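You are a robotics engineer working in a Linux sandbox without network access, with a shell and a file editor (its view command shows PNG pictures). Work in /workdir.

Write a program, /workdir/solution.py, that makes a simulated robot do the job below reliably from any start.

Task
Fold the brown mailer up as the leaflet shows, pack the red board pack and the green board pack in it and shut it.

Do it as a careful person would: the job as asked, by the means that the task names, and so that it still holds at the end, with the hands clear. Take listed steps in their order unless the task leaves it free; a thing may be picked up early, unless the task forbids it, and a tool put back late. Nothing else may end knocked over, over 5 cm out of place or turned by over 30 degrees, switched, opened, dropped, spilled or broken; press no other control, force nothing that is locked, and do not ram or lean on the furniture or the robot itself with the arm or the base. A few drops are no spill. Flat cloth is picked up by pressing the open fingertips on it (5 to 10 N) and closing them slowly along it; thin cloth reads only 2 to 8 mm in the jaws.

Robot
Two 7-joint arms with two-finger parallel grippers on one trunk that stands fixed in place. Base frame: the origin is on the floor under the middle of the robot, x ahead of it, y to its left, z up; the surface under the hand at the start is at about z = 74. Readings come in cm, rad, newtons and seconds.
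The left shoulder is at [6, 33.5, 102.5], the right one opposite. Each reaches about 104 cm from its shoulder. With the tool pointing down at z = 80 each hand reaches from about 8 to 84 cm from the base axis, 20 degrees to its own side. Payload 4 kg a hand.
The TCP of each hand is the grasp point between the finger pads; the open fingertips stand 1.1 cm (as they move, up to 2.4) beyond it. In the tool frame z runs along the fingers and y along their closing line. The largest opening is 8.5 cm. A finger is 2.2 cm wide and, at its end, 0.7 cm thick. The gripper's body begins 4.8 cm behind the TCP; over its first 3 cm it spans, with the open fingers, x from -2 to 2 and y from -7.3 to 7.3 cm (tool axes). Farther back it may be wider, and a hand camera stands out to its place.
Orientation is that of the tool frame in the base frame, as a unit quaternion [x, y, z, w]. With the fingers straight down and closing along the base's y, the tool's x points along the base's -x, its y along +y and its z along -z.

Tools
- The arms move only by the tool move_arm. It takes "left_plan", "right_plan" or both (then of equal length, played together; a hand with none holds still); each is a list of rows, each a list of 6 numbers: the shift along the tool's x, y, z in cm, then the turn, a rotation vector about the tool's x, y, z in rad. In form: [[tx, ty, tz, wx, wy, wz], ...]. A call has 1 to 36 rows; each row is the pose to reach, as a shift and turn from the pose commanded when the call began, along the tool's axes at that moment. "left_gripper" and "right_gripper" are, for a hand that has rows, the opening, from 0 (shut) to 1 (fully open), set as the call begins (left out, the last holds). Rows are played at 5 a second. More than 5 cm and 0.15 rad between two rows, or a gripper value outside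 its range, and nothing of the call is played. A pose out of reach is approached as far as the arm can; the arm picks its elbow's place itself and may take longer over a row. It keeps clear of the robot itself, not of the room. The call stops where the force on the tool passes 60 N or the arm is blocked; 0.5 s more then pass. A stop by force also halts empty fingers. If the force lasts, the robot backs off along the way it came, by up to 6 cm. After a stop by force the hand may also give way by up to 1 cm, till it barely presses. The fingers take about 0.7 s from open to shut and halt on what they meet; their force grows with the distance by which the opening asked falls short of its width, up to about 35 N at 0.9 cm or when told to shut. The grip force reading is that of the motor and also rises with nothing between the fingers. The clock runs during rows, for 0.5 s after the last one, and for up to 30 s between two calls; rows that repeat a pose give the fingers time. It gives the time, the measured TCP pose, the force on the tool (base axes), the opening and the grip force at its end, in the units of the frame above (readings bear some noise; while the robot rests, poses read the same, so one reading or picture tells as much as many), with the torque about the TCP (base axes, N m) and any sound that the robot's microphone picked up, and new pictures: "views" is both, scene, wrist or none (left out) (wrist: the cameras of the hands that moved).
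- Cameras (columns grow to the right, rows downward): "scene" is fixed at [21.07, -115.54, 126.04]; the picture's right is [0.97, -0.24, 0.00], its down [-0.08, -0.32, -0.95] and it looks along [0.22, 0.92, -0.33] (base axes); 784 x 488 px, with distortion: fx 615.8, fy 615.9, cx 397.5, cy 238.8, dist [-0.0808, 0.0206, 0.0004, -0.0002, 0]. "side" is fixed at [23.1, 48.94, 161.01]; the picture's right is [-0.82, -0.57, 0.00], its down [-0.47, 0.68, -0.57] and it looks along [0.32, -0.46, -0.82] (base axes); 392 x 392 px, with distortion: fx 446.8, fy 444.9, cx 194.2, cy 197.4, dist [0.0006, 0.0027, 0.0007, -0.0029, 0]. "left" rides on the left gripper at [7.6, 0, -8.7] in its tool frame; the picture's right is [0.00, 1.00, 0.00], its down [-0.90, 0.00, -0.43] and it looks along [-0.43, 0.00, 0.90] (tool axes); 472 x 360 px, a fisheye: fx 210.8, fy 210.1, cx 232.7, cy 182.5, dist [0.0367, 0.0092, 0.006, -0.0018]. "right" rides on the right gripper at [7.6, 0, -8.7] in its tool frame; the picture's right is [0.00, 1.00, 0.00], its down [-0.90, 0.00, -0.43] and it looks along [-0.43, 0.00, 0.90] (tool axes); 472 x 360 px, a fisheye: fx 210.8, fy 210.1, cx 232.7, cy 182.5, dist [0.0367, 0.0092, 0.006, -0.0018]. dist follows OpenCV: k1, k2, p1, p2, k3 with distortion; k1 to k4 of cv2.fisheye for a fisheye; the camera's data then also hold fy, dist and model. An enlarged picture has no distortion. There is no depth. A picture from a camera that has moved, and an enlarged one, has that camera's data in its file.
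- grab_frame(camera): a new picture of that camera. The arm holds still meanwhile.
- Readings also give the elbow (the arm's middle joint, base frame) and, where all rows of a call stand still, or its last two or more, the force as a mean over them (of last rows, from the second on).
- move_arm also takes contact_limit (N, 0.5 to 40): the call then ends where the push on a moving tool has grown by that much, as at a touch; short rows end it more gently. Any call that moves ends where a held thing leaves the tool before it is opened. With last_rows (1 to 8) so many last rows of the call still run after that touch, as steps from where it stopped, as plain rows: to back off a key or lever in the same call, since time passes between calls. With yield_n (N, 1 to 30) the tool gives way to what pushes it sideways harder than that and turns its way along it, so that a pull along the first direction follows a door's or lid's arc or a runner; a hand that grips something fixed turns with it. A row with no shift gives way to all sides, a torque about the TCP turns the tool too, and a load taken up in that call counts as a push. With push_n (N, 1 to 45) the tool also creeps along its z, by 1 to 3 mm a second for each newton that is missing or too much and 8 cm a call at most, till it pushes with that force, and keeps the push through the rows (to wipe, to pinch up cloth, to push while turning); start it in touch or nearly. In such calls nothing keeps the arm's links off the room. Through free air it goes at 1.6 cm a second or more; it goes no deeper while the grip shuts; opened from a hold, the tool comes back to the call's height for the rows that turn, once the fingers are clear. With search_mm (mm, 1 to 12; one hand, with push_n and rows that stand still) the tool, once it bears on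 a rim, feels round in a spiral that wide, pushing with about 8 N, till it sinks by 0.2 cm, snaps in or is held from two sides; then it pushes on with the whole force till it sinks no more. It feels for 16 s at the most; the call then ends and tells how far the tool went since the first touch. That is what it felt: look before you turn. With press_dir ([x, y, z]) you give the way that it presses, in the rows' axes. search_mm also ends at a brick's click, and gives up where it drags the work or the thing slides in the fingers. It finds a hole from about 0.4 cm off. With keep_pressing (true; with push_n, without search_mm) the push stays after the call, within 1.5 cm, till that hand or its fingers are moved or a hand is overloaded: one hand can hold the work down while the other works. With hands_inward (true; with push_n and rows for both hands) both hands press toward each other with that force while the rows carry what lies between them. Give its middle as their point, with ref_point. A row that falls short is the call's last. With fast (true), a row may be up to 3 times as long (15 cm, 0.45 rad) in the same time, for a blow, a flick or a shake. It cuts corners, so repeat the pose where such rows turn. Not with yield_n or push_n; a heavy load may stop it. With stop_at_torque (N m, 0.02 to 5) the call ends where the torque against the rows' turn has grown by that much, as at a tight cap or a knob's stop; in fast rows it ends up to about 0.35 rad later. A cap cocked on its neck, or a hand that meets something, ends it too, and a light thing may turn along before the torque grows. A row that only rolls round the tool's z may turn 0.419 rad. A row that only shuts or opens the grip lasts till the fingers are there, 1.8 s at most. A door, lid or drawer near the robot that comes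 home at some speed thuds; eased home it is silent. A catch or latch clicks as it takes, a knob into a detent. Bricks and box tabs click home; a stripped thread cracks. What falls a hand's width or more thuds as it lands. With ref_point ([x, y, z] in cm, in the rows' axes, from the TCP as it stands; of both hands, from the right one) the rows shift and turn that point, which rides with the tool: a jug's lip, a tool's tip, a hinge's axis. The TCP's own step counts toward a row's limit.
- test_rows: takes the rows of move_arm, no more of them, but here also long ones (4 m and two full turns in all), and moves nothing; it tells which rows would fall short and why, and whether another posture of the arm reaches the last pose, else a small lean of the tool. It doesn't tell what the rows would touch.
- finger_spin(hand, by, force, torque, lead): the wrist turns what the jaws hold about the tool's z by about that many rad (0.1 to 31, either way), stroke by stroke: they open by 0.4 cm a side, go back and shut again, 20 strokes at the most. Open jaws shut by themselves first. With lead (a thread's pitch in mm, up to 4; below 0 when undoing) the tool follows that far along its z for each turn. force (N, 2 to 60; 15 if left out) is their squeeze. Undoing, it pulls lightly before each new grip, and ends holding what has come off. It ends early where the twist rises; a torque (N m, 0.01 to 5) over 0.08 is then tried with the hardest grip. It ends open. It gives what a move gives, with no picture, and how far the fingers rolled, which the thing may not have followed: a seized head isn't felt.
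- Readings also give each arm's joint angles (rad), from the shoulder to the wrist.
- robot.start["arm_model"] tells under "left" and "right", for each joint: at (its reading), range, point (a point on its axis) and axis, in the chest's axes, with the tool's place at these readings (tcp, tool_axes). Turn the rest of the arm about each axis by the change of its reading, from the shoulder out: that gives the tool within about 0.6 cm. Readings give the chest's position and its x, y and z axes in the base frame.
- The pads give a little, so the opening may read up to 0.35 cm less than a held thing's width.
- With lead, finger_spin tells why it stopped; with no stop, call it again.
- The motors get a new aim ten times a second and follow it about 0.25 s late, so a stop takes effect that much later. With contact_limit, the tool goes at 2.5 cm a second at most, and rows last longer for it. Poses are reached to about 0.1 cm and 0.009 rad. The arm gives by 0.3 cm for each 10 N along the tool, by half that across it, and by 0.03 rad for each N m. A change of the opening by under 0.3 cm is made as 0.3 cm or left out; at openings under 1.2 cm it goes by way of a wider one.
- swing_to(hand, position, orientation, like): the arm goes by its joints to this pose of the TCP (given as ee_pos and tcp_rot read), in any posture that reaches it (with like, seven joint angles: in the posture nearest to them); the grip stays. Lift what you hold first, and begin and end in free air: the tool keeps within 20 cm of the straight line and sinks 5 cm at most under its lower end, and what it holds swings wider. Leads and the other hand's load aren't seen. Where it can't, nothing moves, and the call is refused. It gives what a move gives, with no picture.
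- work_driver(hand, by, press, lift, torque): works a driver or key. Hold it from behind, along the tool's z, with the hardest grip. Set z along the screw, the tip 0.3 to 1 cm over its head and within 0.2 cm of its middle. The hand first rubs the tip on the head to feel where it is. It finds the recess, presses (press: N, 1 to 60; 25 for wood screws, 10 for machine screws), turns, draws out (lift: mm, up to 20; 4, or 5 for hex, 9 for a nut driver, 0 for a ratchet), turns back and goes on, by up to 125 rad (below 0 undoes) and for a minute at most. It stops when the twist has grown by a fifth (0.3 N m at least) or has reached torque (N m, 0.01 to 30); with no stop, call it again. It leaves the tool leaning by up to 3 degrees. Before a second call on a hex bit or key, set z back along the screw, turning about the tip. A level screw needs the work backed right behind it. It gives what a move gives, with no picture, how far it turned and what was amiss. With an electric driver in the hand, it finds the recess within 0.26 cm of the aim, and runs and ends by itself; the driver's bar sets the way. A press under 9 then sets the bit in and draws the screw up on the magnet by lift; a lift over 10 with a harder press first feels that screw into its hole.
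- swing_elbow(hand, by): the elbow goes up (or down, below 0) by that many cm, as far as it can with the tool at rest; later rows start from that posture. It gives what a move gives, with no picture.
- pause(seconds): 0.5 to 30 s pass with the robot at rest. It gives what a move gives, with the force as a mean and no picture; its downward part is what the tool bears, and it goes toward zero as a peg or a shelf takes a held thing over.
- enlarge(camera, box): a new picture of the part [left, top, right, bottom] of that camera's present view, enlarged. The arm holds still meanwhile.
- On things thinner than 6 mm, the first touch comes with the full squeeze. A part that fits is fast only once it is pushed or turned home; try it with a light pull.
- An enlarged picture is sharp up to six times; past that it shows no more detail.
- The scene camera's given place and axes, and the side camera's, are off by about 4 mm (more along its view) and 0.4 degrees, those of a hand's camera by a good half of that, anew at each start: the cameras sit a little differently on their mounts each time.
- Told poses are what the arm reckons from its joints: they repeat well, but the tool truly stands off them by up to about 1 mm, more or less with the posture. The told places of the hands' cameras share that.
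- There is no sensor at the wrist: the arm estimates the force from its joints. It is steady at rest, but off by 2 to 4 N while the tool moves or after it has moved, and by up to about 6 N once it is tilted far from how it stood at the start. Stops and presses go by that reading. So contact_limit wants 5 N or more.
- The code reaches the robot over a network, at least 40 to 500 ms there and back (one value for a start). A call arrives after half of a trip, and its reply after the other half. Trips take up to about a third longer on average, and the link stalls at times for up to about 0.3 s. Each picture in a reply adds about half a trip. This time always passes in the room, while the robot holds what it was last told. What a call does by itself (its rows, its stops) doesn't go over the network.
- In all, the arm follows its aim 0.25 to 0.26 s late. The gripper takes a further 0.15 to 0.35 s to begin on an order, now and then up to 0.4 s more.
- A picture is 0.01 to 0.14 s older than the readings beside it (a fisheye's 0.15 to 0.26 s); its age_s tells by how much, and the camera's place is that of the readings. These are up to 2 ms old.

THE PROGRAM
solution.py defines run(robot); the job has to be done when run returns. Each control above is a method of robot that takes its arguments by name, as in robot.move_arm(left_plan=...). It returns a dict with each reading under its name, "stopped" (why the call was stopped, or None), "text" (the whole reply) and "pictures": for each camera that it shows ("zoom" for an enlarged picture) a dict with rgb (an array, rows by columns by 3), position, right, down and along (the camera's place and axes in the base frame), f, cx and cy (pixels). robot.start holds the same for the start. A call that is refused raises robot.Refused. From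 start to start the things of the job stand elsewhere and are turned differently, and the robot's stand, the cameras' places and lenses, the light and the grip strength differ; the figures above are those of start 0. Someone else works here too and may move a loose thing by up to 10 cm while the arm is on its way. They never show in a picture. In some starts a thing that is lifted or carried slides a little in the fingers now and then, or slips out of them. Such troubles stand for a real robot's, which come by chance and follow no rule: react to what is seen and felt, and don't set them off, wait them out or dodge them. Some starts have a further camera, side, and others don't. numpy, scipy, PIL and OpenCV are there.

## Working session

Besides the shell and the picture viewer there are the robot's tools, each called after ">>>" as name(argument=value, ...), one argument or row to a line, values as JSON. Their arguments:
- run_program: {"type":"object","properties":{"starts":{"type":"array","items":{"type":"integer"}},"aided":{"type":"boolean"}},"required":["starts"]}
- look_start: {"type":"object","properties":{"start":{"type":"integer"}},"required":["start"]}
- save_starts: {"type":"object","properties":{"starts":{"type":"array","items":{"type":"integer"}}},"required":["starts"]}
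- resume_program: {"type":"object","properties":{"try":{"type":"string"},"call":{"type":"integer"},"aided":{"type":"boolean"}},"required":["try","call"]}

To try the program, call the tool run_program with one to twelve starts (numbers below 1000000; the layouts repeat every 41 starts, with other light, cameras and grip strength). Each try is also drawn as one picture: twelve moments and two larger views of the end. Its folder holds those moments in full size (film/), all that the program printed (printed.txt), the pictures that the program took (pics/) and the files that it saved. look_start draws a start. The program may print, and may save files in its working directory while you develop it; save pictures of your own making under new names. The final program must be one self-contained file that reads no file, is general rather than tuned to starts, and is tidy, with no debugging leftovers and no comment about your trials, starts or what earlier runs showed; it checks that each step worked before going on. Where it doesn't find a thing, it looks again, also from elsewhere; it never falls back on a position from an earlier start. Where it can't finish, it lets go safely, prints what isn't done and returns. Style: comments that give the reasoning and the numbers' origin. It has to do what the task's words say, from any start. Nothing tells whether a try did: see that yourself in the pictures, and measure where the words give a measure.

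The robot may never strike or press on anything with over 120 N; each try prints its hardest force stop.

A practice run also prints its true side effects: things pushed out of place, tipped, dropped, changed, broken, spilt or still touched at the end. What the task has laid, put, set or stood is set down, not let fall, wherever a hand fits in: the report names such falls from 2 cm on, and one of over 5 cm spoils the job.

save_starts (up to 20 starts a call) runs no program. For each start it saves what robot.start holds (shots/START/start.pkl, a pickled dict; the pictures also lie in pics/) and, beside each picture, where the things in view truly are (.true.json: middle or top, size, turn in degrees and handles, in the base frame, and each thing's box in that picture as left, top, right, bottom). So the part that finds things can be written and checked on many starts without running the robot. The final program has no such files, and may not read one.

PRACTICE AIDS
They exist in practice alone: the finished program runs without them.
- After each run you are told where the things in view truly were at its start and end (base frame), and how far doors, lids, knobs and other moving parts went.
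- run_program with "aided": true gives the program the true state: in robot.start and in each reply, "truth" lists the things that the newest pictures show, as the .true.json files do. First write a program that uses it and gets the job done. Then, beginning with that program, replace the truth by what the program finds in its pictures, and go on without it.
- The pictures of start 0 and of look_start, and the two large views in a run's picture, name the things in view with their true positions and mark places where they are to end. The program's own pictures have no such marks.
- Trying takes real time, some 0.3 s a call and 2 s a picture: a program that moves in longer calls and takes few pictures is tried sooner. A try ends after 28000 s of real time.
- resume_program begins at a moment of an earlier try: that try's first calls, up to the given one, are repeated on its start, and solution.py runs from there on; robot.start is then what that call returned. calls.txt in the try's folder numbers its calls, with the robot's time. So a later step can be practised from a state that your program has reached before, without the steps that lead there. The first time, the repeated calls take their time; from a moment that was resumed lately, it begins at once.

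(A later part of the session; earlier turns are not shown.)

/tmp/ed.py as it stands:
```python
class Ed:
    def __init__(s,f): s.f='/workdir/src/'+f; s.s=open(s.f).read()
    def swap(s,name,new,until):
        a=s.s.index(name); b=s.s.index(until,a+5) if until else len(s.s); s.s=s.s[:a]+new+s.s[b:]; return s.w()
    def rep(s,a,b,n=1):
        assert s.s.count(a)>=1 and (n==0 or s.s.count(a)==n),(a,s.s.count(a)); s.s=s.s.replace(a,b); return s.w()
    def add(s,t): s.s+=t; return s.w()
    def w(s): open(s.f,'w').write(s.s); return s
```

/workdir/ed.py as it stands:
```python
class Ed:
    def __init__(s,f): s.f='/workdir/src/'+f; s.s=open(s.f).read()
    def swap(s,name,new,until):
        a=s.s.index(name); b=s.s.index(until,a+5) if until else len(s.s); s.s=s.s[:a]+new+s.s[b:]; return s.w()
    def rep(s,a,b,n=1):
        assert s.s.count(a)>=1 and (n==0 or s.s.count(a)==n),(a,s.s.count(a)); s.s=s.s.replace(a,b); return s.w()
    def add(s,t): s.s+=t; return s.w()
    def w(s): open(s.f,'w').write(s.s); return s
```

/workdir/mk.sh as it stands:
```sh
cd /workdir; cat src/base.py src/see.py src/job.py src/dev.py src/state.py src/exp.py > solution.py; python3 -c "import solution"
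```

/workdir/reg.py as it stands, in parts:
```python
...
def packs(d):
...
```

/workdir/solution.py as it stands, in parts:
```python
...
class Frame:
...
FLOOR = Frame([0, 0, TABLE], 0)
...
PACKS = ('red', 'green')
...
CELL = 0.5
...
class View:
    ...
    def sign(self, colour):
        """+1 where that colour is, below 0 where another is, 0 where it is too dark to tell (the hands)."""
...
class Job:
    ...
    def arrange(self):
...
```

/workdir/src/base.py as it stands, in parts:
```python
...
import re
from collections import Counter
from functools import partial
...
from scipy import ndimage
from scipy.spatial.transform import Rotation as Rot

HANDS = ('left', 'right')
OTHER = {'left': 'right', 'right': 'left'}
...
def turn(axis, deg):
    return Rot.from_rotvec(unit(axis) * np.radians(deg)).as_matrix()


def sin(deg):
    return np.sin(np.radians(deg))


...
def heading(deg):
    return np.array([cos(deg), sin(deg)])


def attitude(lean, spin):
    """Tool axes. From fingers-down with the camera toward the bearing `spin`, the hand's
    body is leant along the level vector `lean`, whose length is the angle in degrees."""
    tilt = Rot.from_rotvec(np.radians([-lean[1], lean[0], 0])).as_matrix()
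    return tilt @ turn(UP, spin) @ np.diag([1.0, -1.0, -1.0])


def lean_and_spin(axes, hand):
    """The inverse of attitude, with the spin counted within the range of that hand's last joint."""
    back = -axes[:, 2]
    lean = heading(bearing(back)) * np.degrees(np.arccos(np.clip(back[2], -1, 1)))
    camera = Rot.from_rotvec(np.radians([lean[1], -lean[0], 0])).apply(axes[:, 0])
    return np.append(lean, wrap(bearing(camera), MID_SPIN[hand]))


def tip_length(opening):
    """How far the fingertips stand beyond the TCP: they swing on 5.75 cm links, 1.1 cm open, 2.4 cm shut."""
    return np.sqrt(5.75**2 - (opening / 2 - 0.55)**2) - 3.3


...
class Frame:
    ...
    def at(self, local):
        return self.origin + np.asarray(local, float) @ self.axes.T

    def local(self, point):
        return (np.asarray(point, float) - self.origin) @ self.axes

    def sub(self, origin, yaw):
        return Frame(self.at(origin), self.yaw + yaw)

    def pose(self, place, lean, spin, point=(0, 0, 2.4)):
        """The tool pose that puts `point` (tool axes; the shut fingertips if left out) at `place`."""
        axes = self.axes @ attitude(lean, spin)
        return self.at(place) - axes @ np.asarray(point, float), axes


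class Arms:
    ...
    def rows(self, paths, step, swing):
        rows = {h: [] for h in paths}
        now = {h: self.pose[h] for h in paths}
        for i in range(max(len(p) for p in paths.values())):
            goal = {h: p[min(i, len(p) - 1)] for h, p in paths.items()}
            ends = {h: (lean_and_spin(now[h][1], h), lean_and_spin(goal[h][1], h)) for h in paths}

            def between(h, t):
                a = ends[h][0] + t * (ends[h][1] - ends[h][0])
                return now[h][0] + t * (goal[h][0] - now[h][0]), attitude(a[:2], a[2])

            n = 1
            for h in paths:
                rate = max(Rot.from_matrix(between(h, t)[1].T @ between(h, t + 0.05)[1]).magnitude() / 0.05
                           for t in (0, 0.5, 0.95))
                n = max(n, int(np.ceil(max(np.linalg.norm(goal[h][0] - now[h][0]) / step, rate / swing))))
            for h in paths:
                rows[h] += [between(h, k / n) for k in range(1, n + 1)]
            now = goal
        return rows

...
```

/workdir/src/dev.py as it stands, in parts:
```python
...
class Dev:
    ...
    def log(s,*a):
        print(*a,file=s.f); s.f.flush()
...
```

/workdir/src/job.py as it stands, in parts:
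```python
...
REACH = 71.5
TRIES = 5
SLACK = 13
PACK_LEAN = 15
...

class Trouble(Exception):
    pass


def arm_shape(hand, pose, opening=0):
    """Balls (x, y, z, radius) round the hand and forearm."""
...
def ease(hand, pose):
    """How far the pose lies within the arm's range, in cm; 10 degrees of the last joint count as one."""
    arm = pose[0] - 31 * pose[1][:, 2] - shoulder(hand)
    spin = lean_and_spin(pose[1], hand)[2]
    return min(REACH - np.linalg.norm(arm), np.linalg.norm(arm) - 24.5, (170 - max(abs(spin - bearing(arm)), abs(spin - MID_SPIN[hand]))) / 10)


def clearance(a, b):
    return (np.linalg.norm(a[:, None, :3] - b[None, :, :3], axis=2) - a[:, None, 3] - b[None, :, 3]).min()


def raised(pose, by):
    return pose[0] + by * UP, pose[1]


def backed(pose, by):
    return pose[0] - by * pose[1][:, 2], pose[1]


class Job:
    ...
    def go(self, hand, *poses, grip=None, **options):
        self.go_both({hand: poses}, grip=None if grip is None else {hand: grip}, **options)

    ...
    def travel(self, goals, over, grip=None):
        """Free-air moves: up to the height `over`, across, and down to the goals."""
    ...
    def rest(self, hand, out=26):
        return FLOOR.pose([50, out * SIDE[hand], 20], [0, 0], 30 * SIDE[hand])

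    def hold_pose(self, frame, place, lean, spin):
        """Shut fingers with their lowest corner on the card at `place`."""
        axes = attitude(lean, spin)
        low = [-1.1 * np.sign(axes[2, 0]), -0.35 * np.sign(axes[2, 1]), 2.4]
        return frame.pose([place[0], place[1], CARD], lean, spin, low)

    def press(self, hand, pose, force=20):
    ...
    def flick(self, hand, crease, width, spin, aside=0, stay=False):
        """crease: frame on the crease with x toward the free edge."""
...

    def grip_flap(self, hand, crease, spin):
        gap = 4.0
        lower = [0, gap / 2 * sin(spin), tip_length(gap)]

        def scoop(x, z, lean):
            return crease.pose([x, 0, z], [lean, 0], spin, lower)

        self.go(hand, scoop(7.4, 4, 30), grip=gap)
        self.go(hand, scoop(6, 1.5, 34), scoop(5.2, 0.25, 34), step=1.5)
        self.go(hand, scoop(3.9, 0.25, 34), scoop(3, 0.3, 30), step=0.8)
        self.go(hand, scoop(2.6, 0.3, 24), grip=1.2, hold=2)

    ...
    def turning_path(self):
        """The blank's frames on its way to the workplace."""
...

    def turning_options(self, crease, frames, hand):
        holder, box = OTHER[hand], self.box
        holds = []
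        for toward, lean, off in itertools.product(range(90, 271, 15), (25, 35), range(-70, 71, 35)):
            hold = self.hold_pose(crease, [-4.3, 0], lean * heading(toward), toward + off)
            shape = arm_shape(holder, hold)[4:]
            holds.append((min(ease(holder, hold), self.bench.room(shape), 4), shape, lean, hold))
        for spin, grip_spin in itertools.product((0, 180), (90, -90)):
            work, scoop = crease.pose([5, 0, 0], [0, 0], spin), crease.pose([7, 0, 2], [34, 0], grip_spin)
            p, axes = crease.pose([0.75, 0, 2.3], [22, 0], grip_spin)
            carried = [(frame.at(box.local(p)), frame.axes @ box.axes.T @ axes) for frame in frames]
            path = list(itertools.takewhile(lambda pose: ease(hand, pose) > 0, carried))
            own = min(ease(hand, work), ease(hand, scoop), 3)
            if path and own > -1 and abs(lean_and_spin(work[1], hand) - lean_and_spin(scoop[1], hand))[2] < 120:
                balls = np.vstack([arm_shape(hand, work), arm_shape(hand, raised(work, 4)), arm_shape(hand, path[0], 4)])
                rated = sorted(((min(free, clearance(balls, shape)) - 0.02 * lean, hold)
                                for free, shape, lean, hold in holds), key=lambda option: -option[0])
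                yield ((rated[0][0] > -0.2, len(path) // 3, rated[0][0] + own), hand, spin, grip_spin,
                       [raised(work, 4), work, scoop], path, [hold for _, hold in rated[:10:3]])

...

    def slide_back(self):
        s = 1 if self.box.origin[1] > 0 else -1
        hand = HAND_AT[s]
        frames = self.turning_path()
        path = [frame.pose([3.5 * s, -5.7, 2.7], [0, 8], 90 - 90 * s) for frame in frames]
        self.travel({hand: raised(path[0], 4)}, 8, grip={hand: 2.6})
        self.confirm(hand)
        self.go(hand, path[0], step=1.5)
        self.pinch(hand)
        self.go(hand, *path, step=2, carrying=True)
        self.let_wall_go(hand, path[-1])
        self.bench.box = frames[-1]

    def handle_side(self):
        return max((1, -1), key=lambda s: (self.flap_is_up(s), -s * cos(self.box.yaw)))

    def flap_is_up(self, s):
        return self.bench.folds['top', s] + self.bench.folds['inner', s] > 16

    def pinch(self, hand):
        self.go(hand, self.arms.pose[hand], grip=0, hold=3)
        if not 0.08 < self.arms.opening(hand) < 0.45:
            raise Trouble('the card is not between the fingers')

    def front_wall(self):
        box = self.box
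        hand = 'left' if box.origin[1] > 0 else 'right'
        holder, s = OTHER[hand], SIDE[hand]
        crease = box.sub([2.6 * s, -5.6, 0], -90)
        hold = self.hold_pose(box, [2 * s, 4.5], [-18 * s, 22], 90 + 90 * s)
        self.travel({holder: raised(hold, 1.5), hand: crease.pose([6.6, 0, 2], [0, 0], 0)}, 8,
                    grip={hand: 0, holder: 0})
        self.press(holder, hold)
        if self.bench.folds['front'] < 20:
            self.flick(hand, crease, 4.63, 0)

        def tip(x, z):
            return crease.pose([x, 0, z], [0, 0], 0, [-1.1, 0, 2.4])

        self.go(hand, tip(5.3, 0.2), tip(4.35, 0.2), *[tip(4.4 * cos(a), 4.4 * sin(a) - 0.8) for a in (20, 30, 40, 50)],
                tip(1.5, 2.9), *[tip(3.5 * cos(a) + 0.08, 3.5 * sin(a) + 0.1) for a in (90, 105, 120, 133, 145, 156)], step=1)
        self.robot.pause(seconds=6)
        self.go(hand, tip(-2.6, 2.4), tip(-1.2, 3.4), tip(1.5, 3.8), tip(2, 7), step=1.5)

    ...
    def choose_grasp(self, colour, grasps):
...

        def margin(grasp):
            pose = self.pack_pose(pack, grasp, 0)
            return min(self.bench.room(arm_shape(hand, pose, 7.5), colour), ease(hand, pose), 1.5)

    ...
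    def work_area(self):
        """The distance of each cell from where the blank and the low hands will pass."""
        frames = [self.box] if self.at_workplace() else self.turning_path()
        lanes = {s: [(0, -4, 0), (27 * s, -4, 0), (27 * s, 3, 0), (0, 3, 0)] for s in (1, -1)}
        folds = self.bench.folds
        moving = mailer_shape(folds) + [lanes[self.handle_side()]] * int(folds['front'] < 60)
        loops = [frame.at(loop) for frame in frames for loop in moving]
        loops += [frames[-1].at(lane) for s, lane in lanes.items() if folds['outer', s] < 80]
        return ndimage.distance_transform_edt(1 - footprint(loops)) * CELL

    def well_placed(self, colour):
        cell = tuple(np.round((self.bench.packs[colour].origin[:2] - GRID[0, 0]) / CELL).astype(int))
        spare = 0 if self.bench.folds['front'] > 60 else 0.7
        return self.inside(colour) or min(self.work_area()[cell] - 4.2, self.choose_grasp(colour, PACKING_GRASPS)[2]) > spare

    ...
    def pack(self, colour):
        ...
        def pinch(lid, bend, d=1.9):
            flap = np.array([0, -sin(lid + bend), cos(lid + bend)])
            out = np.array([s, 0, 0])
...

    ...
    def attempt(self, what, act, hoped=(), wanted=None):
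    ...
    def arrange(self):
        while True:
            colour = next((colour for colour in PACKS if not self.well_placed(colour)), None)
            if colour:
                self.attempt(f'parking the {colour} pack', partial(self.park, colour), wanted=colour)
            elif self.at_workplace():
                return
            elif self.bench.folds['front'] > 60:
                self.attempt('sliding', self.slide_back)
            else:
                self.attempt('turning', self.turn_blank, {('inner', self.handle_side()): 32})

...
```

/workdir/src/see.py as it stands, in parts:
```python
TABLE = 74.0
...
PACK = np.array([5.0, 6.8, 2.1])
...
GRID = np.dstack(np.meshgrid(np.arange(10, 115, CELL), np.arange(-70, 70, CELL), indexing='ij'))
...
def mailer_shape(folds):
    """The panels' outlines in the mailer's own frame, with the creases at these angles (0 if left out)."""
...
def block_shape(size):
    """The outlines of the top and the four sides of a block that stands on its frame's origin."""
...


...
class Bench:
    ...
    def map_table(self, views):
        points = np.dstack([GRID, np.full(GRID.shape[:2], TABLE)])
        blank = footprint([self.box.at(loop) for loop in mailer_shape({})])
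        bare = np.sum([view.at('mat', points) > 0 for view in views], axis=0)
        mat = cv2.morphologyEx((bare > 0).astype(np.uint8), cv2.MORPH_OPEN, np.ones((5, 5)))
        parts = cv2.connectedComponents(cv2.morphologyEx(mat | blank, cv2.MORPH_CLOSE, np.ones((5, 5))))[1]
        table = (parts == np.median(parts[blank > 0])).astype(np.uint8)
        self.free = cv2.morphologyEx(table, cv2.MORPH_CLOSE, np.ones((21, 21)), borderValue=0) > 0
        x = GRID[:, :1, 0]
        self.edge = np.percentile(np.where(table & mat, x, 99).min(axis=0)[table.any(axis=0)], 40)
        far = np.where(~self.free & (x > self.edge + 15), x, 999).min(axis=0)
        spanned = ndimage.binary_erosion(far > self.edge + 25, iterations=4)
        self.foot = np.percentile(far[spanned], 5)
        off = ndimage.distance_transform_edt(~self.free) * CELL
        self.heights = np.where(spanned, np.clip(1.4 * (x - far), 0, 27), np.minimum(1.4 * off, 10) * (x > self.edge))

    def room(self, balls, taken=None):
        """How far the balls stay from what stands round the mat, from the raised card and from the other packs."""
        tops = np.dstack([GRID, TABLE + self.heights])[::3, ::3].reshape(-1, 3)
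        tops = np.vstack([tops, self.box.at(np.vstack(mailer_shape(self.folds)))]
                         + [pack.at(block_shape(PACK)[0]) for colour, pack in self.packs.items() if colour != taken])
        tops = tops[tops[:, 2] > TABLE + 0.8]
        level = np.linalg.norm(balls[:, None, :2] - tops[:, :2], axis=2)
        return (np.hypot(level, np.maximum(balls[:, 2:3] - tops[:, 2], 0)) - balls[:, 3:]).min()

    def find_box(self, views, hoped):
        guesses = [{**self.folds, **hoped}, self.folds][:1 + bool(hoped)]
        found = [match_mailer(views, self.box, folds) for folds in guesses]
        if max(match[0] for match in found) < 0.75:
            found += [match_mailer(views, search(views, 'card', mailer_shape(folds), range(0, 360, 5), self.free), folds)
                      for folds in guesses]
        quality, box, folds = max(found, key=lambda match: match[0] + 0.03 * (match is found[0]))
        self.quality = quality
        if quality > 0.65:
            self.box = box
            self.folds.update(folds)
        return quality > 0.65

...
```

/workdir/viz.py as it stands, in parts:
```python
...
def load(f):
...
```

```bash
cd /workdir && cp -r src /tmp/src_1350 && cat > /tmp/e1.py <<'E'
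from ed import Ed
b=Ed('base.py')
b.rep('''def tip_length(opening):''','''def between(hand, start, end, t):
    """The pose at the share t of the way; the hand spins the way round that its last joint allows."""
    a = (1 - t) * lean_and_spin(start[1], hand) + t * lean_and_spin(end[1], hand)
    return (1 - t) * start[0] + t * end[0], attitude(a[:2], a[2])


def tip_length(opening):''')
b.swap('''            ends = {h: (lean_and_spin''','''            n = 1
            for h in paths:
                axes = [between(h, now[h], goal[h], t)[1] for t in (0, 0.05, 0.5, 0.55, 0.95, 1)]
                rate = max(Rot.from_matrix(a.T @ b).magnitude() / 0.05 for a, b in zip(axes[::2], axes[1::2]))
                n = max(n, int(np.ceil(max(np.linalg.norm(goal[h][0] - now[h][0]) / step, rate / swing))))
            for h in paths:
                rows[h] += [between(h, now[h], goal[h], k / n) for k in range(1, n + 1)]
''','''            now = goal''')
s=Ed('see.py')
s.swap('''    def room(self, balls''','''    def obstacles(self, taken=None):
        """The tops of what stands round the mat, of the raised card and of the other packs."""
        tops = np.dstack([GRID, TABLE + self.heights])[::3, ::3].reshape(-1, 3)
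        tops = np.vstack([tops, self.box.at(np.vstack(mailer_shape(self.folds)))]
                         + [pack.at(block_shape(PACK)[0]) for colour, pack in self.packs.items() if colour != taken])
        return tops[tops[:, 2] > TABLE + 0.8]

''','''    def find_box''')
j=Ed('job.py')
j.rep('''def raised(pose, by):''','''def room(balls, tops):
    """How far the balls stay from things that reach from the table up to these points."""
    level = cdist(balls[:, :2], tops[:, :2])
    return (np.hypot(level, np.maximum(balls[:, 2:3] - tops[:, 2], 0)) - balls[:, 3:]).min()


def swept(hand, *poses):
    """Balls round all that the arm passes on its way through the poses."""
    return np.vstack([arm_shape(hand, between(hand, a, b, t)) for a, b in zip(poses, poses[1:])
                      for t in np.linspace(0, 1, int(np.linalg.norm(b[0] - a[0]) / 4) + 4)])


def raised(pose, by):''')
j.rep('''    return (np.linalg.norm(a[:, None, :3] - b[None, :, :3], axis=2) - a[:, None, 3] - b[None, :, 3]).min()''','''    return (cdist(a[:, :3], b[:, :3]) - a[:, 3:] - b[:, 3]).min()''')
j.rep('''self.bench.room(arm_shape(hand, pose, 7.5), colour)''','''room(arm_shape(hand, pose, 7.5), tops)''')
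j.rep('''        def margin(grasp):''','''        tops = self.bench.obstacles(colour)

        def margin(grasp):''')
j.rep('''else 'right'

        tops''','''else 'right'
        tops''')
j.swap('''    def turning_options''','''    def flap_crease(self, side):
        """A frame on the crease of that side's last flap, where a finger beside the flap misses the table's edge."""
        return max((self.box.sub([14.01 * side, v, 0], 90 - 90 * side) for v in (0, 3, -3)),
                   key=lambda crease: min(abs(crease.at([5, 0, 0])[0] - self.bench.edge), 1.2))

    def turning_grips(self, frames):
        box = self.box
        for side, hand, spin, grip_spin in itertools.product((1, -1), HANDS, (0, 180), (90, -90)):
            crease = self.flap_crease(side)
            work, scoop = crease.pose([5, 0, 0], [0, 0], spin), crease.pose([7, 0, 2], [34, 0], grip_spin)
            p, axes = crease.pose([0.75, 0, 2.3], [22, 0], grip_spin)
            carried = [(frame.at(box.local(p)), frame.axes @ box.axes.T @ axes) for frame in frames]
            path = list(itertools.takewhile(lambda pose: ease(hand, pose) > 0, carried))
            margin = min(ease(hand, work), ease(hand, scoop), room(arm_shape(hand, scoop)[4:], self.bench.obstacles()), 3)
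            if path and margin > -1 and abs(lean_and_spin(work[1], hand) - lean_and_spin(scoop[1], hand))[2] < 120:
                merit = 20 * self.flap_is_up(side) + len(path) + 8 * (len(path) == len(frames)) + 4 * margin
                yield Turn(merit, side, hand, spin, grip_spin, [raised(work, 4), work, scoop], path)

    def turning_holds(self, plan):
        """Poses in which the other hand holds the blank in line with the flap, the roomiest first."""
        hand, holder = plan.hand, OTHER[plan.hand]
        crease, tops = self.flap_crease(plan.side), self.bench.obstacles()
        coming = swept(hand, self.rest(hand, 40), *plan.approach, plan.path[0])
        holds = []
        for x, toward, lean, off in itertools.product((4.3, 10, 18), range(90, 271, 30), (25, 35), range(-70, 71, 35)):
            hold = self.hold_pose(crease, [-x, 0], lean * heading(toward), toward + off)
            if ease(holder, hold) > 0:
                shape = arm_shape(holder, hold)[4:]
                margin = min(ease(holder, hold), room(shape, tops), clearance(shape, coming), 3)
                holds.append((margin - lean / 100 - x / 100 - abs(off) / 500, hold))
        for margin, hold in sorted(holds, key=lambda option: -option[0]):
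            going = swept(holder, hold, backed(hold, 10), self.rest(holder, 46))
            if margin > 0 and clearance(going, arm_shape(hand, plan.path[0])) > 0.5:
                self.robot.log('HOLD', round(margin, 1), crease.local(hold[0]).round(1), lean_and_spin(hold[1], holder).round())
                yield hold

    def plan_turn(self, frames):
        for plan in sorted(self.turning_grips(frames), key=lambda plan: -plan.merit):
            hand, approach, path = plan.hand, plan.approach, plan.path
            stops = [*range(0, len(path) - 1, 3), len(path) - 1]
            reached = self.arms.reached({hand: approach + [path[k] for k in stops]}) - len(approach)
            self.robot.log('PLAN', round(plan.merit, 1), *plan[1:5], len(path), len(frames), reached, len(stops))
            for hold in itertools.islice(self.turning_holds(plan), 6 * (reached > len(stops) / 2)):
                if self.arms.reached({hand: approach, OTHER[hand]: [raised(hold, 4), hold]}) == len(approach):
                    return plan._replace(path=path[:stops[reached - 1] + 1]), hold
        raise Trouble('the blank is out of reach')

    def turn_blank(self):
        frames = self.turning_path()
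        self.travel({h: self.rest(h, 40) for h in HANDS}, 20)
        (_, side, hand, spin, grip_spin, approach, path), hold = self.plan_turn(frames)
        holder, crease = OTHER[hand], self.flap_crease(side)
        self.travel({holder: raised(hold, 1.5)}, 4, grip={holder: 0})
        self.press(holder, hold)
        self.travel({hand: crease.pose([6.5, 0, 4], [0, 0], spin)}, 4, grip={hand: 0})
        if not self.flap_is_up(side):
            self.flick(hand, crease, 4.54, spin)
        self.grip_flap(hand, crease, grip_spin)
        self.go(hand, path[0], step=0.8)
        self.pinch(hand)
        self.bench.folds['inner', side] = 32
        self.go(holder, raised(hold, 2), backed(hold, 10), self.rest(holder, 46))
        self.go(hand, *path, step=2.5, carrying=True)
        self.go(hand, path[-1], grip=3.5, hold=2)
        self.go(hand, backed(path[-1], 5))
        self.bench.box = frames[len(path) - 1]

''','''    def slide_back''')
j.swap('''    def handle_side''','','''    def flap_is_up''')
j.swap('''        lanes = {s: [(0, -4, 0)''','''        folds = self.bench.folds

        def lane(length):
            return [(0, -4, 0), (length, -4, 0), (length, 3, 0), (0, 3, 0)]

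        moving = mailer_shape(folds) + [lane(22), lane(-22)] * int(folds['front'] < 60)
        loops = [frame.at(loop) for frame in frames for loop in moving]
        loops += [frames[-1].at(lane(27 * s)) for s in (1, -1) if folds['outer', s] < 80]
''','''        return ndimage.distance_transform_edt(1 - footprint''')
j.rep("self.attempt('turning', self.turn_blank, {('inner', self.handle_side()): 32})","self.attempt('turning', self.turn_blank)")
j.rep('''class Trouble(Exception):''','''Turn = namedtuple('Turn', 'merit side hand spin grip_spin approach path')


class Trouble(Exception):''')
b.rep('from collections import Counter','from collections import Counter, namedtuple').rep('from scipy.spatial.transform','from scipy.spatial.distance import cdist\nfrom scipy.spatial.transform')
E
python3 /tmp/e1.py 2>&1 || PYTHONPATH=. python3 /tmp/e1.py; ./mk.sh; python3 - <<'E'
import pickle,glob,numpy as np
seen={}
for d in sorted(glob.glob('/workdir/runs/04*')):
    f=sorted(glob.glob(d+'/state*.pkl'))
    if f:
        s=pickle.load(open(f[0],'rb')); ys=np.flatnonzero(s['free'].any(0))
        seen[d.split('_')[-1]]=(d[-12:],s['edge'],s['foot'],-70+ys[0]*.5,-70+ys[-1]*.5)
for k,v in seen.items(): print(k,v)
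E
```

```text
start12 ('/040_start12', np.float64(44.0), np.float64(89.0), np.float64(-49.0), np.float64(38.5))
start18 ('/046_start18', np.float64(23.5), np.float64(66.0), np.float64(-39.0), np.float64(49.0))
start14 ('/044_start14', np.float64(39.0), np.float64(85.0), np.float64(-34.5), np.float64(53.5))
start2 ('s/045_start2', np.float64(29.0), np.float64(70.0), np.float64(-34.0), np.float64(53.5))
start6 ('s/045_start6', np.float64(44.0), np.float64(85.5), np.float64(-45.0), np.float64(43.5))
start4 ('s/046_start4', np.float64(39.0), np.float64(79.0), np.float64(-44.0), np.float64(44.0))
start1 ('s/046_start1', np.float64(44.0), np.float64(87.5), np.float64(-54.0), np.float64(33.5))
start3 ('s/046_start3', np.float64(29.0), np.float64(72.5), np.float64(-39.0), np.float64(48.5))
start7 ('s/046_start7', np.float64(39.0), np.float64(84.0), np.float64(-39.5), np.float64(48.5))
start8 ('s/046_start8', np.float64(39.0), np.float64(84.0), np.float64(-34.0), np.float64(53.5))
```

```bash
cd /workdir && nproc && cat > /tmp/mc.py <<'E'
# Monte-Carlo of the layout logic (parking, turning) on a made-up table
import sys,time,pickle; sys.path.insert(0,'/workdir')
import os; os.environ['OMP_NUM_THREADS']=os.environ['OPENBLAS_NUM_THREADS']='1'
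from solution import *
import solution as S
from multiprocessing import Pool
ST=pickle.load(open('/workdir/shots/0/start.pkl','rb'))
class R:
    def __init__(s): s.start=ST; s.out=[]
    class Refused(Exception): pass
    def log(s,*a): s.out.append(' '.join(str(np.round(x,1).tolist() if isinstance(x,(np.ndarray,float,tuple)) else x) for x in a))
    def snap(s,*a,**k): pass
def make(seed):
    g=np.random.default_rng(seed); J=Job(R()); B=J.bench
    B.edge=g.choice([24,29,34,39,44]); B.foot=B.edge+g.uniform(40,45); yc=g.choice([-10,-5,0,5,10])
    x,y=GRID[...,0],GRID[...,1]; B.free=(x>=B.edge)&(x<B.foot)&(abs(y-yc)<44)
    off=ndimage.distance_transform_edt(~B.free)*CELL
    B.heights=np.where(abs(y-yc)<42,np.clip(1.4*(x-B.foot),0,27),np.minimum(1.4*off,10)*(x>B.edge))
    while True:
        B.box=Frame([g.uniform(max(43,B.edge+14),min(70,B.edge+30)),yc+g.uniform(-11,11),74],g.uniform(-180,180))
        P=B.box.at(np.vstack(mailer_shape({})))
        if P[:,0].max()<B.foot+1 and abs(B.box.origin[1])<17: break
    for c,s in zip(PACKS,(1,-1)):
        while True:
            p=np.array([g.uniform(max(40,B.edge+6),min(79,B.foot-6)),B.box.origin[1]+s*g.uniform(19,42),74])
            if abs(p[1]-yc)<38 and np.linalg.norm(P-p,axis=1).min()>5: break
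        B.packs[c]=Frame(p,g.uniform(-90,90))
    return J
def one(seed):
    J=make(seed); B=J.bench; r=J.robot; r.log(seed,B.edge,B.foot,B.box.origin[:2],B.box.yaw,*[np.append(p.origin[:2],p.yaw) for p in B.packs.values()])
    w=dict(ease=9,clear=9,room=9)
    def move(paths,step=4.5,swing=0.14,grip=None,**k):
        rows=J.arms.rows(paths,4.5,0.3); tops=B.obstacles(); tops=tops[tops[:,0]>B.foot]
        if grip: J.arms.grip.update(grip)
        for i in range(len(next(iter(rows.values())))):
            for h in rows: J.arms.pose[h]=rows[h][i]
            sh={h:arm_shape(h,J.arms.pose[h],J.arms.grip.get(h,0)) for h in HANDS}
            for k,v in (('ease',min(ease(h,J.arms.pose[h]) for h in rows)),('clear',clearance(*sh.values())),('room',min(room(sh[h],tops) for h in rows))):
                if v<w[k]:
                    w[k]=v; w[k+'_at']=(r.tag,[(h[0],J.arms.pose[h][0].round().tolist(),lean_and_spin(J.arms.pose[h][1],h).round().tolist()) for h in rows])
    J.arms.pose={h:J.rest(h) for h in HANDS}
    J.arms.move=move; J.arms.sync=lambda *a:None; J.pinch=lambda *a:None; B.view=lambda h:None; B.find_pack=lambda *a:True
    J.press=lambda h,p,f=0:move({h:[p]}); J.flick=lambda h,c,w,s,a=0:move({h:[c.pose([w+.8,0,0],[0,a],s),c.pose([w-.8,0,3.6],[0,a],s)]})
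    J.holds_pack=lambda *a:True
    J.arms.opening=lambda h:J.arms.grip[h]+1
    def reached(paths):
        n=max(map(len,paths.values()))
        for k in range(n):
            if any(ease(h,p[min(k,len(p)-1)])<-1.2 for h,p in paths.items()): return k
        return n
    J.arms.reached=reached
    def look(*a): J.arms.pose={h:J.rest(h) for h in HANDS}
    J.look=look; J.retreat=lambda:None
    t=time.time()
    try: J.arrange(); ok=True
    except Trouble as e: ok=False
    return seed,ok,dict(J.tries),w,J.flap_is_up(1) and J.flap_is_up(-1),r.out,time.time()-t
if __name__=='__main__':
    a=sys.argv[1:]
    if a and a[0]=='v':
        for s in a[1:]: r=one(int(s)); print(*r[5],r[1:5],sep='\n')
    else:
        res=Pool(min(os.cpu_count(),8)).map(one,range(int(a[0])))
        print('fail',[r[0] for r in res if not r[1]],'trouble',[r[0] for r in res if any('TROUBLE' in l for l in r[5])],'both',[r[0] for r in res if r[4]])
        print('turns',Counter(r[2].get('turning',0) for r in res),'parks',Counter(sum(v for k,v in r[2].items() if 'park' in k) for r in res),'time',max(r[6] for r in res))
        for k,lim in (('ease',-1.5),('clear',0),('room',0)): print(k,[(r[0],round(float(r[3][k]),1)) for r in res if r[3][k]<lim])
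E
time python3 /tmp/mc.py 160
```

```text
2
fail [21, 53, 70, 78, 104, 109] trouble [21, 53, 78, 104, 109] both [1, 19, 63]
turns Counter({1: 92, 2: 49, 3: 13, 6: 5, 0: 1}) parks Counter({1: 93, 0: 40, 2: 26, 6: 1}) time 4.299836874008179
ease [(39, -1.5), (44, -1.7)]
clear []
room []
real	0m40.249s
user	1m18.357s
sys	0m0.201s
```

```bash
cd /workdir && python3 /tmp/mc.py v 21 53 70 78 104 109 1 19 63 | uniq | cut -c1-260
```

```text
21 29 72.0 [54.4, -4.0] 47.1 [65.5, 24.7, -69.8] [65.8, -27.9, 63.7]
PLAN 21.3 -1 left 0 90 15 18 6 6
PLAN 21.3 -1 left 180 90 15 18 6 6
TROUBLE turning the blank is out of reach
PLAN 21.3 -1 left 0 90 15 18 6 6
PLAN 21.3 -1 left 180 90 15 18 6 6
TROUBLE turning the blank is out of reach
PLAN 21.3 -1 left 0 90 15 18 6 6
PLAN 21.3 -1 left 180 90 15 18 6 6
TROUBLE turning the blank is out of reach
PLAN 21.3 -1 left 0 90 15 18 6 6
PLAN 21.3 -1 left 180 90 15 18 6 6
TROUBLE turning the blank is out of reach
PLAN 21.3 -1 left 0 90 15 18 6 6
PLAN 21.3 -1 left 180 90 15 18 6 6
TROUBLE turning the blank is out of reach
(False, {'turning': 6}, {'ease': 9, 'clear': 9, 'room': 9}, False)
53 39 82.6 [58.3, -0.5] -142.3 [69.3, 25.2, -35.8] [64.0, -34.0, -57.2]
PLAN 41 1 left 0 90 29 30 11 11
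PLAN 41 1 left 180 90 29 30 11 11
TROUBLE turning the blank is out of reach
PLAN 41 1 left 0 90 29 30 11 11
PLAN 41 1 left 180 90 29 30 11 11
TROUBLE turning the blank is out of reach
PLAN 41 1 left 0 90 29 30 11 11
PLAN 41 1 left 180 90 29 30 11 11
TROUBLE turning the blank is out of reach
PLAN 41 1 left 0 90 29 30 11 11
PLAN 41 1 left 180 90 29 30 11 11
TROUBLE turning the blank is out of reach
PLAN 41 1 left 0 90 29 30 11 11
PLAN 41 1 left 180 90 29 30 11 11
TROUBLE turning the blank is out of reach
(False, {'turning': 6}, {'ease': 9, 'clear': 9, 'room': 9}, False)
70 39 82.6 [58.2, 5.2] 86.5 [59.5, 29.0, -89.5] [69.8, -19.1, -87.2]
PARK red left [90, 15] [62.0, 33.5, 74.0] 0.5
(False, {'parking the red pack': 6}, {'ease': np.float64(5.460302523876223), 'clear': 9, 'room': 9, 'ease_at': ('parking', [('l', [63.0, 34.0, 84.0], [15.0, 0.0, 1.0])])}, False)
78 39 83.6 [61.3, 7.4] -46.0 [63.6, 35.2, -31.7] [63.9, -27.1, 63.0]
PLAN 16 -1 left 180 -90 4 31 2 2
HOLD 2.6 [-18.3, -0.2, 2.8] [-7.0, -24.0, -106.0]
PLAN 50.2 -1 right 0 -90 30 31 11 11
PLAN 50.2 -1 right 180 -90 30 31 11 11
TROUBLE turning the blank is out of reach
PLAN 50.2 -1 right 0 -90 30 31 11 11
PLAN 50.2 -1 right 180 -90 30 31 11 11
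TROUBLE turning the blank is out of reach
PLAN 50.2 -1 right 0 -90 30 31 11 11
PLAN 50.2 -1 right 180 -90 30 31 11 11
TROUBLE turning the blank is out of reach
PLAN 50.2 -1 right 0 -90 30 31 11 11
PLAN 50.2 -1 right 180 -90 30 31 11 11
TROUBLE turning the blank is out of reach
(False, {'turning': 6}, {'ease': np.float64(1.857282265912037), 'clear': 9, 'room': 9, 'ease_at': ('turning', [('l', [38.0, 20.0, 83.0], [-15.0, 16.0, 44.0])])}, False)
104 39 82.5 [56.5, 1.8] -45.0 [68.7, 37.7, -15.7] [56.5, -23.3, 53.7]
PARK green right [-90, 15] [62.0, -28.5, 74.0] 0.5
PLAN 42 -1 right 0 -90 30 31 11 11
PLAN 42 -1 right 180 -90 30 31 11 11
TROUBLE turning the blank is out of reach
PLAN 42 -1 right 0 -90 30 31 11 11
PLAN 42 -1 right 180 -90 30 31 11 11
TROUBLE turning the blank is out of reach
PLAN 42 -1 right 0 -90 30 31 11 11
PLAN 42 -1 right 180 -90 30 31 11 11
TROUBLE turning the blank is out of reach
PLAN 42 -1 right 0 -90 30 31 11 11
PLAN 42 -1 right 180 -90 30 31 11 11
TROUBLE turning the blank is out of reach
PLAN 42 -1 right 0 -90 30 31 11 11
PLAN 42 -1 right 180 -90 30 31 11 11
TROUBLE turning the blank is out of reach
(False, {'parking the green pack': 1, 'turning': 6}, {'ease': np.float64(7.93069229869959), 'clear': 9, 'room': 9, 'ease_at': ('parking', [('r', [63.0, -29.0, 79.0], [12.0, -9.0, -36.0])])}, False)
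109 34 78.2 [60.0, -3.7] 35.7 [56.2, 27.8, 89.9] [71.7, -34.7, 29.8]
PARK red left [-90, 15] [60.0, 29.5, 74.0] 0.5
PLAN 28 -1 left 0 90 16 19 6 6
PLAN 28 -1 left 180 90 16 19 6 6
TROUBLE turning the blank is out of reach
PLAN 28 -1 left 0 90 16 19 6 6
PLAN 28 -1 left 180 90 16 19 6 6
TROUBLE turning the blank is out of reach
PLAN 28 -1 left 0 90 16 19 6 6
PLAN 28 -1 left 180 90 16 19 6 6
TROUBLE turning the blank is out of reach
PLAN 28 -1 left 0 90 16 19 6 6
PLAN 28 -1 left 180 90 16 19 6 6
TROUBLE turning the blank is out of reach
PLAN 28 -1 left 0 90 16 19 6 6
PLAN 28 -1 left 180 90 16 19 6 6
TROUBLE turning the blank is out of reach
(False, {'parking the red pack': 1, 'turning': 6}, {'ease': np.float64(8.062043596813574), 'clear': 9, 'room': np.float64(8.961305970820936), 'ease_at': ('parking', [('l', [61.0, 29.0, 79.0], [15.0, -0.0, -0.0])]), 'room_at': ('parking', [('l', [61.0, 29.0, 77
1 34 78.8 [50.3, 9.9] -67.7 [57.6, 36.5, 51.9] [49.9, -19.6, -65.9]
PARK green right [90, 15] [60.5, -27.0, 74.0] 0.5
PLAN 30 1 right 0 90 18 34 7 7
HOLD 2.6 [-9.6, 0.0, 2.8] [23.0, 9.0, 22.0]
PLAN 38 -1 right 0 -90 26 27 10 10
HOLD 2.6 [-9.8, -0.3, 2.8] [25.0, 4.0, -25.0]
PLAN 52 1 left 0 -90 12 12 5 5
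HOLD 2.6 [-10.0, 0.0, 2.8] [-3.0, -25.0, -97.0]
(True, {'parking the green pack': 1, 'turning': 3}, {'ease': np.float64(0.23709981247072848), 'clear': np.float64(1.6001271640161727), 'room': 9, 'ease_at': ('turning', [('r', [48.0, -18.0, 83.0], [-3.0, -22.0, 173.0])]), 'clear_at': ('turning', [('l', [52.0, 
19 34 78.6 [52.4, -9.7] -68.2 [63.4, 27.3, 7.0] [41.6, -30.7, 47.1]
PARK green right [-90, 15] [39.0, -36.0, 74.0] 0.5
PLAN 45 -1 right 0 -90 33 34 12 12
PLAN 45 -1 right 180 -90 33 34 12 12
PLAN 30 1 right 0 90 18 34 7 7
HOLD 2.6 [-10.3, -0.2, 2.8] [15.0, 20.0, 52.0]
PLAN 38 -1 right 0 -90 26 27 10 10
HOLD 2.6 [-9.8, -0.3, 2.8] [25.0, 4.0, -25.0]
PLAN 52 1 left 0 -90 12 12 5 5
HOLD 2.6 [-10.0, -0.0, 2.8] [-3.0, -25.0, -97.0]
(True, {'parking the green pack': 1, 'turning': 3}, {'ease': np.float64(0.2391592853801427), 'clear': np.float64(3.283325718898576), 'room': 9, 'ease_at': ('turning', [('r', [48.0, -18.0, 83.0], [-3.0, -22.0, 173.0])]), 'clear_at': ('turning', [('r', [30.0, 1.
63 34 79.0 [51.1, 0.1] -107.9 [45.7, 27.6, -38.2] [56.3, -30.1, -57.3]
PARK red left [90, 15] [41.5, 30.5, 74.0] 0.5
PARK green right [90, 15] [57.5, -32.5, 74.0] 0.5
PLAN 31 -1 left 0 -90 19 35 7 7
HOLD 2.6 [-9.6, 0.0, 2.8] [-24.0, 8.0, 162.0]
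PLAN 38 1 left 0 90 26 27 10 10
HOLD 2.6 [-10.3, 0.0, 2.8] [8.0, -24.0, -107.0]
PLAN 52 1 left 0 -90 12 12 5 5
HOLD 2.6 [-10.0, 0.0, 2.8] [3.0, -25.0, -83.0]
(True, {'parking the red pack': 1, 'parking the green pack': 1, 'turning': 3}, {'ease': np.float64(-0.2191510233549394), 'clear': np.float64(1.6001271640161674), 'room': 9, 'ease_at': ('turning', [('l', [63.0, 11.0, 83.0], [21.0, 7.0, -72.0])]), 'clear_at': ('
```

```bash
cd /workdir && cat > /tmp/e2.py <<'E'
from ed import Ed
Ed('see.py').rep("np.minimum(1.4 * off, 10)","np.clip(1.4 * (off - 2), 0, 10)")
j=Ed('job.py')
j.swap('''    def flap_crease''','''    def flap_crease(self, side):
        """A frame on the crease of that side's last flap (0: of the front wall), where a finger beside the flap
        misses the table's edge."""
        creases = [self.box.sub([14.01 * side, along, 0], 90 - 90 * side) for along in (0, 3, -3)] if side else [
            self.box.sub([along, -5.6, 0], -90) for along in (2.6, -2.6)]
        return max(creases, key=lambda crease: min(abs(crease.at([5, 0, 0])[0] - self.bench.edge), 1.2))

''','''    def turning_grips''')
j.rep("itertools.product((1, -1), HANDS, (0, 180)","itertools.product((1, -1, 0), HANDS, (0, 180)")
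j.rep("merit = 20 * self.flap_is_up(side) + len(path)","merit = 15 * (self.flap_is_up(side) - (self.flap_is_up(-side) * 2 if side else 1)) + len(path)")
j.rep('''        return self.bench.folds['top', s] + self.bench.folds['inner', s] > 16''','''        folds = self.bench.folds
        return (folds['top', s] + folds['inner', s] if s else folds['front']) > 16''')
j.rep("self.bench.folds['inner', side] = 32","self.bench.folds[('inner', side) if side else 'front'] = 32")
j.rep("if self.bench.folds['front'] < 20:","if not self.flap_is_up(0):")
j.rep("spare = 0 if self.bench.folds['front'] > 60 else 0.7","spare = 0 if self.bench.folds['front'] > 60 or self.tries[f'parking the {colour} pack'] else 0.7")
E
PYTHONPATH=. python3 /tmp/e2.py; ./mk.sh; sed -i "s/'both',/'front',[r[0] for r in res if any(l.startswith('PLAN') and l.split()[2]=='0' for l in r[5])],'both',/" /tmp/mc.py; time python3 /tmp/mc.py 500
```

```text
fail [21, 109, 161, 361, 403] trouble [21, 109, 161, 361, 403] front [1, 19, 53, 59, 63, 78, 104, 107, 112, 155, 175, 176, 178, 185, 189, 190, 203, 214, 221, 222, 250, 270, 281, 288, 289, 291, 296, 301, 305, 311, 314, 316, 320, 326, 332, 346, 347, 356, 358, 386, 388, 389, 416, 417, 431, 435, 439, 454, 457, 460, 463, 465, 473, 475, 476, 491, 499] both []
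turns Counter({1: 295, 2: 167, 3: 31, 6: 5, 0: 2}) parks Counter({1: 288, 0: 118, 2: 94}) time 4.504728317260742
ease [(1, -1.9), (19, -1.8), (39, -1.5), (44, -1.7), (78, -1.9), (104, -1.9), (176, -1.8), (178, -1.9), (185, -2.1), (203, -1.9), (221, -1.9), (257, -1.6), (281, -1.9), (288, -1.8), (314, -2.0), (320, -1.9), (326, -2.0), (332, -1.9), (346, -1.9), (358, -1.8), (386, -1.9), (435, -1.8), (460, -1.9), (475, -1.9), (499, -1.8)]
clear []
room []
real	2m9.177s
user	4m13.445s
sys	0m0.375s
```

```bash
cd /workdir && cat > /tmp/e3.py <<'E'
from ed import Ed
b=Ed('base.py')
b.rep('''point=(0, 0, 2.4)):
        """The tool pose that puts `point` (tool axes; the shut fingertips if left out) at `place`."""
        axes = self.axes @ attitude(lean, spin)''','''point=(0, 0, 2.4), slant=0):
        """The tool pose that puts `point` (tool axes; the shut fingertips if left out) at `place`.
        `slant` turns the hand on about its closing line, which leaves the pads facing as they do."""
        axes = self.axes @ attitude(lean, spin) @ turn([0, 1, 0], slant)''')
j=Ed('job.py')
j.rep('''    def grip_flap(self, hand, crease, spin):
        gap = 4.0
        lower = [0, gap''','''    def grip_flap(self, hand, crease, spin, slant=0):
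        gap = 4.0
        lower = [-1.1 * np.sign(slant), gap''')
j.rep("[lean, 0], spin, lower)","[lean, 0], spin, lower, slant)")
j.rep("for side, hand, spin, grip_spin in itertools.product((1, -1, 0), HANDS, (0, 180), (90, -90)):","for side, hand, spin, grip_spin, slant in itertools.product(SIDES, HANDS, (0, 180), (90, -90), (0, 22, -22)):")
j.rep("[34, 0], grip_spin)","[34, 0], grip_spin, slant=slant)").rep("[22, 0], grip_spin)","[22, 0], grip_spin, slant=slant)")
j.rep(" + 4 * margin\n"," + 4 * margin - abs(slant) / 2\n").rep("Turn(merit, side, hand, spin, grip_spin,","Turn(merit, side, hand, spin, grip_spin, slant,").rep("grip_spin approach","grip_spin slant approach")
j.rep("grip_spin, approach, path), hold","grip_spin, slant, approach, path), hold").rep("self.grip_flap(hand, crease, grip_spin)","self.grip_flap(hand, crease, grip_spin, slant)").rep("*plan[1:5]","*plan[1:6]")
j.rep("self.bench.obstacles()), 3)","tops), 3)").rep('''        box = self.box
        for side, hand''','''        box, tops = self.box, self.bench.obstacles()
        for side, hand''')
j.rep("TRIES = 5","TRIES = 5\nSIDES = (1, -1)")
E
PYTHONPATH=. python3 /tmp/e3.py; ./mk.sh; python3 -c "
from solution import *
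for sp in (90,-90):
  for sl in (22,-22):
    p,a=FLOOR.pose([0,0,0],[34,0],sp,[-1.1*np.sign(sl),2*sin(sp),2.3],sl); print([(p+a@[x,2*sin(sp),2.3])[2].round(2) for x in (-1.1,1.1)], (p+a@[7.6,0,-8.7])[2])
"; time python3 /tmp/mc.py 500
```

```text
[np.float64(74.0), np.float64(74.68)] 86.2756561656237
[np.float64(74.68), np.float64(74.0)] 81.55509946442035
[np.float64(74.0), np.float64(74.68)] 86.2756561656237
[np.float64(74.68), np.float64(74.0)] 81.55509946442035
fail [] trouble [] front [] both [1, 63, 176, 178, 185, 203, 221, 288, 314, 320, 332, 454, 457, 465, 473, 475, 491]
turns Counter({1: 312, 2: 143, 3: 42, 0: 2, 4: 1}) parks Counter({1: 288, 0: 118, 2: 94}) time 1.8620738983154297
ease [(1, -1.6), (39, -1.5), (185, -2.1), (257, -1.6), (314, -2.0)]
clear []
room []
real	2m10.608s
user	4m14.710s
sys	0m0.398s
```

```bash
cd /workdir && cat > /tmp/e4.py <<'E'
from ed import Ed
j=Ed('job.py')
j.rep("\nSIDES = (1, -1)","").rep("product(SIDES,","product((1, -1),")
j.swap('''    def flap_crease''','''    def flap_crease(self, side):
        """A frame on the crease of that side's last flap, where a finger beside the flap misses the table's edge."""
        return max((self.box.sub([14.01 * side, v, 0], 90 - 90 * side) for v in (0, 3, -3)),
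                   key=lambda crease: min(abs(crease.at([5, 0, 0])[0] - self.bench.edge), 1.2))

''','''    def turning_grips''')
j.rep("15 * (self.flap_is_up(side) - (self.flap_is_up(-side) * 2 if side else 1))","25 * self.flap_is_up(side)")
j.rep('''        folds = self.bench.folds
        return (folds['top', s] + folds['inner', s] if s else folds['front']) > 16''','''        return self.bench.folds['top', s] + self.bench.folds['inner', s] > 16''')
j.rep("self.bench.folds[('inner', side) if side else 'front'] = 32","self.bench.folds['inner', side] = 32")
j.rep("if not self.flap_is_up(0):","if self.bench.folds['front'] < 20:")
E
PYTHONPATH=. python3 /tmp/e4.py; ./mk.sh; python3 /tmp/mc.py v 185 314 39 257 | cut -c1-330; ./lg 46_7 x parking | head -12 | cut -c1-200; cat /tmp/pk.py; ls runs/046_start7/pics | head -20
```

```text
185 29 71.7 [45.9, -15.5] -70.3 [58.1, 9.0, -48.7] [59.5, -40.0, 51.1]
PARK red left [90, 15] [61.5, 25.0, 74.0] 0.5
PLAN 35.0 -1 right 0 -90 0 23 34 9 9
PLAN 35.0 -1 right 180 -90 0 23 34 9 9
PLAN 33.0 1 right 0 90 0 21 34 8 8
HOLD 2.6 [-10.3, -0.2, 2.8] [16.0, 19.0, 50.0]
PLAN 33.0 -1 left 180 90 0 21 24 8 8
HOLD 2.6 [-10.3, -0.2, 2.8] [12.0, -22.0, -96.0]
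PLAN 59.0 1 left 0 -90 0 14 14 6 6
HOLD 2.6 [-9.6, 0.0, 2.8] [-23.0, 9.0, 159.0]
(True, {'parking the red pack': 1, 'turning': 3}, {'ease': np.float64(-2.1381138998675056), 'clear': np.float64(1.4723378575495598), 'room': np.float64(4.60821389184151), 'ease_at': ('turning', [('r', [62.0, -6.0, 83.0], [22.0, -0.0, 89.0])]), 'room_at': ('parking', [('l', [62.0, 26.0, 77.0], [11.0, 10.0, 41.0])]), 'clear_at': (
314 34 77.6 [52.3, 4.7] -76.0 [68.5, 35.8, -26.2] [68.1, -26.7, 61.3]
PLAN 32.0 1 right 0 90 0 20 35 8 8
HOLD 2.6 [-9.7, 0.0, 2.8] [24.0, 6.0, 14.0]
PLAN 37.0 -1 right 0 -90 0 25 26 9 9
HOLD 2.6 [-9.8, -0.3, 2.8] [24.0, 7.0, -19.0]
PLAN 57.0 1 left 0 -90 0 12 12 5 5
HOLD 2.6 [-10.0, 0.0, 2.8] [-3.0, -25.0, -97.0]
(True, {'turning': 3}, {'ease': np.float64(-1.9547833416063867), 'clear': np.float64(1.6001271640161727), 'room': 9, 'ease_at': ('turning', [('r', [64.0, -10.0, 83.0], [21.0, -5.0, 76.0])]), 'clear_at': ('turning', [('l', [53.0, 0.0, 79.0], [24.0, 6.0, 14.0])])}, True)
39 44 86.7 [59.6, -4.3] 28.5 [72.9, 18.2, -48.8] [56.1, -28.6, -49.6]
PARK red left [90, 0] [64.0, 26.5, 74.0] 0.5
PARK green right [90, 15] [56.0, -33.5, 74.0] 0.5
PLAN 29.0 -1 left 0 90 0 17 20 7 7
HOLD 2.5 [-9.7, 0.5, 2.8] [17.0, -31.0, -61.0]
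PLAN 59.0 -1 right 180 90 0 14 14 6 6
HOLD 2.6 [-10.2, -0.3, 2.8] [19.0, 16.0, 5.0]
(True, {'parking the red pack': 1, 'parking the green pack': 1, 'turning': 2}, {'ease': np.float64(-1.5432774618510194), 'clear': np.float64(2.0999134694236954), 'room': 9, 'ease_at': ('turning', [('l', [48.0, -17.0, 83.0], [-8.0, -21.0, -20.0])]), 'clear_at': ('turning', [('r', [55.0, -4.0, 79.0], [17.0, -31.0, -61.0])])}, Fals
257 39 83.2 [61.8, 14.7] 161.4 [58.6, 33.9, 56.2] [46.6, -16.2, -54.4]
PARK green right [90, 15] [44.5, -33.0, 74.0] 0.5
PLAN 31.0 1 right 0 -90 0 19 22 7 7
HOLD 1.8 [-10.4, -0.5, 2.8] [11.0, 33.0, 71.0]
PLAN 59.0 1 left 0 -90 0 14 14 6 6
HOLD 2.6 [-9.8, 0.3, 2.8] [-5.0, -25.0, -101.0]
(True, {'parking the green pack': 1, 'turning': 2}, {'ease': np.float64(-1.5727263777964993), 'clear': np.float64(2.28969133677416), 'room': 9, 'ease_at': ('turning', [('r', [46.0, 18.0, 83.0], [-7.0, 21.0, 19.0])]), 'clear_at': ('turning', [('r', [42.0, 21.0, 80.0], [-0.0, -0.0, 161.0])])}, False)
15 PARKING L:[69.9,31.7,80.9]o7.51 
pack red [69.33, 32.71, 65.18] 0.9
17 L:[69.7,32.5,78.9] 
18 L:[69.9,33.0,77.2]f[-3,1,11]o7.85 
19 L:[70.3,33.7,78.1]f[0,10,19]o4.44 R:[49.9,-26.1,96.4] 
20 L:[70.0,32.5,78.3]f[2,-2,7]o4.08 R:[50.0,-26.1,96.4]f[-3,0,1] 
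21 L:[65.3,33.2,78.3] 
22 L:[65.3,33.2,78.2] 
23 L:[65.5,33.7,78.1]f[-1,-1,3]o4.15 stopped in row 4 (left hand): CONTACT
24 L:[65.5,33.7,78.0]o4.84 
25 L:[64.9,33.4,78.8]f[0,0,-1]o4.75 
31 PARKING R:[46.7,-15.8,81.1]o7.51 
import json,sys
for l in open(sys.argv[1]+'/truth.jsonl'):
    j=json.loads(l)
    if int(sys.argv[2])<=j['n']<=int(sys.argv[3]):
        print(j['n'],j['r'].get('time_s'),[(t['name'][:3],t['centre'],t['yaw'],t.get('tilt'),t.get('foot_top_z')) for t in j['truth'] if sys.argv[4] in t['name'] and 'pack' in t['name']])
000_left.json
000_left.png
000_right.json
000_right.png
000_scene.json
000_scene.png
000_side.json
000_side.png
006_left.json
006_left.png
007_right.json
007_right.png
010_left.json
010_left.png
011_right.json
011_right.png
015_left.json
015_left.png
016_right.json
016_right.png
```

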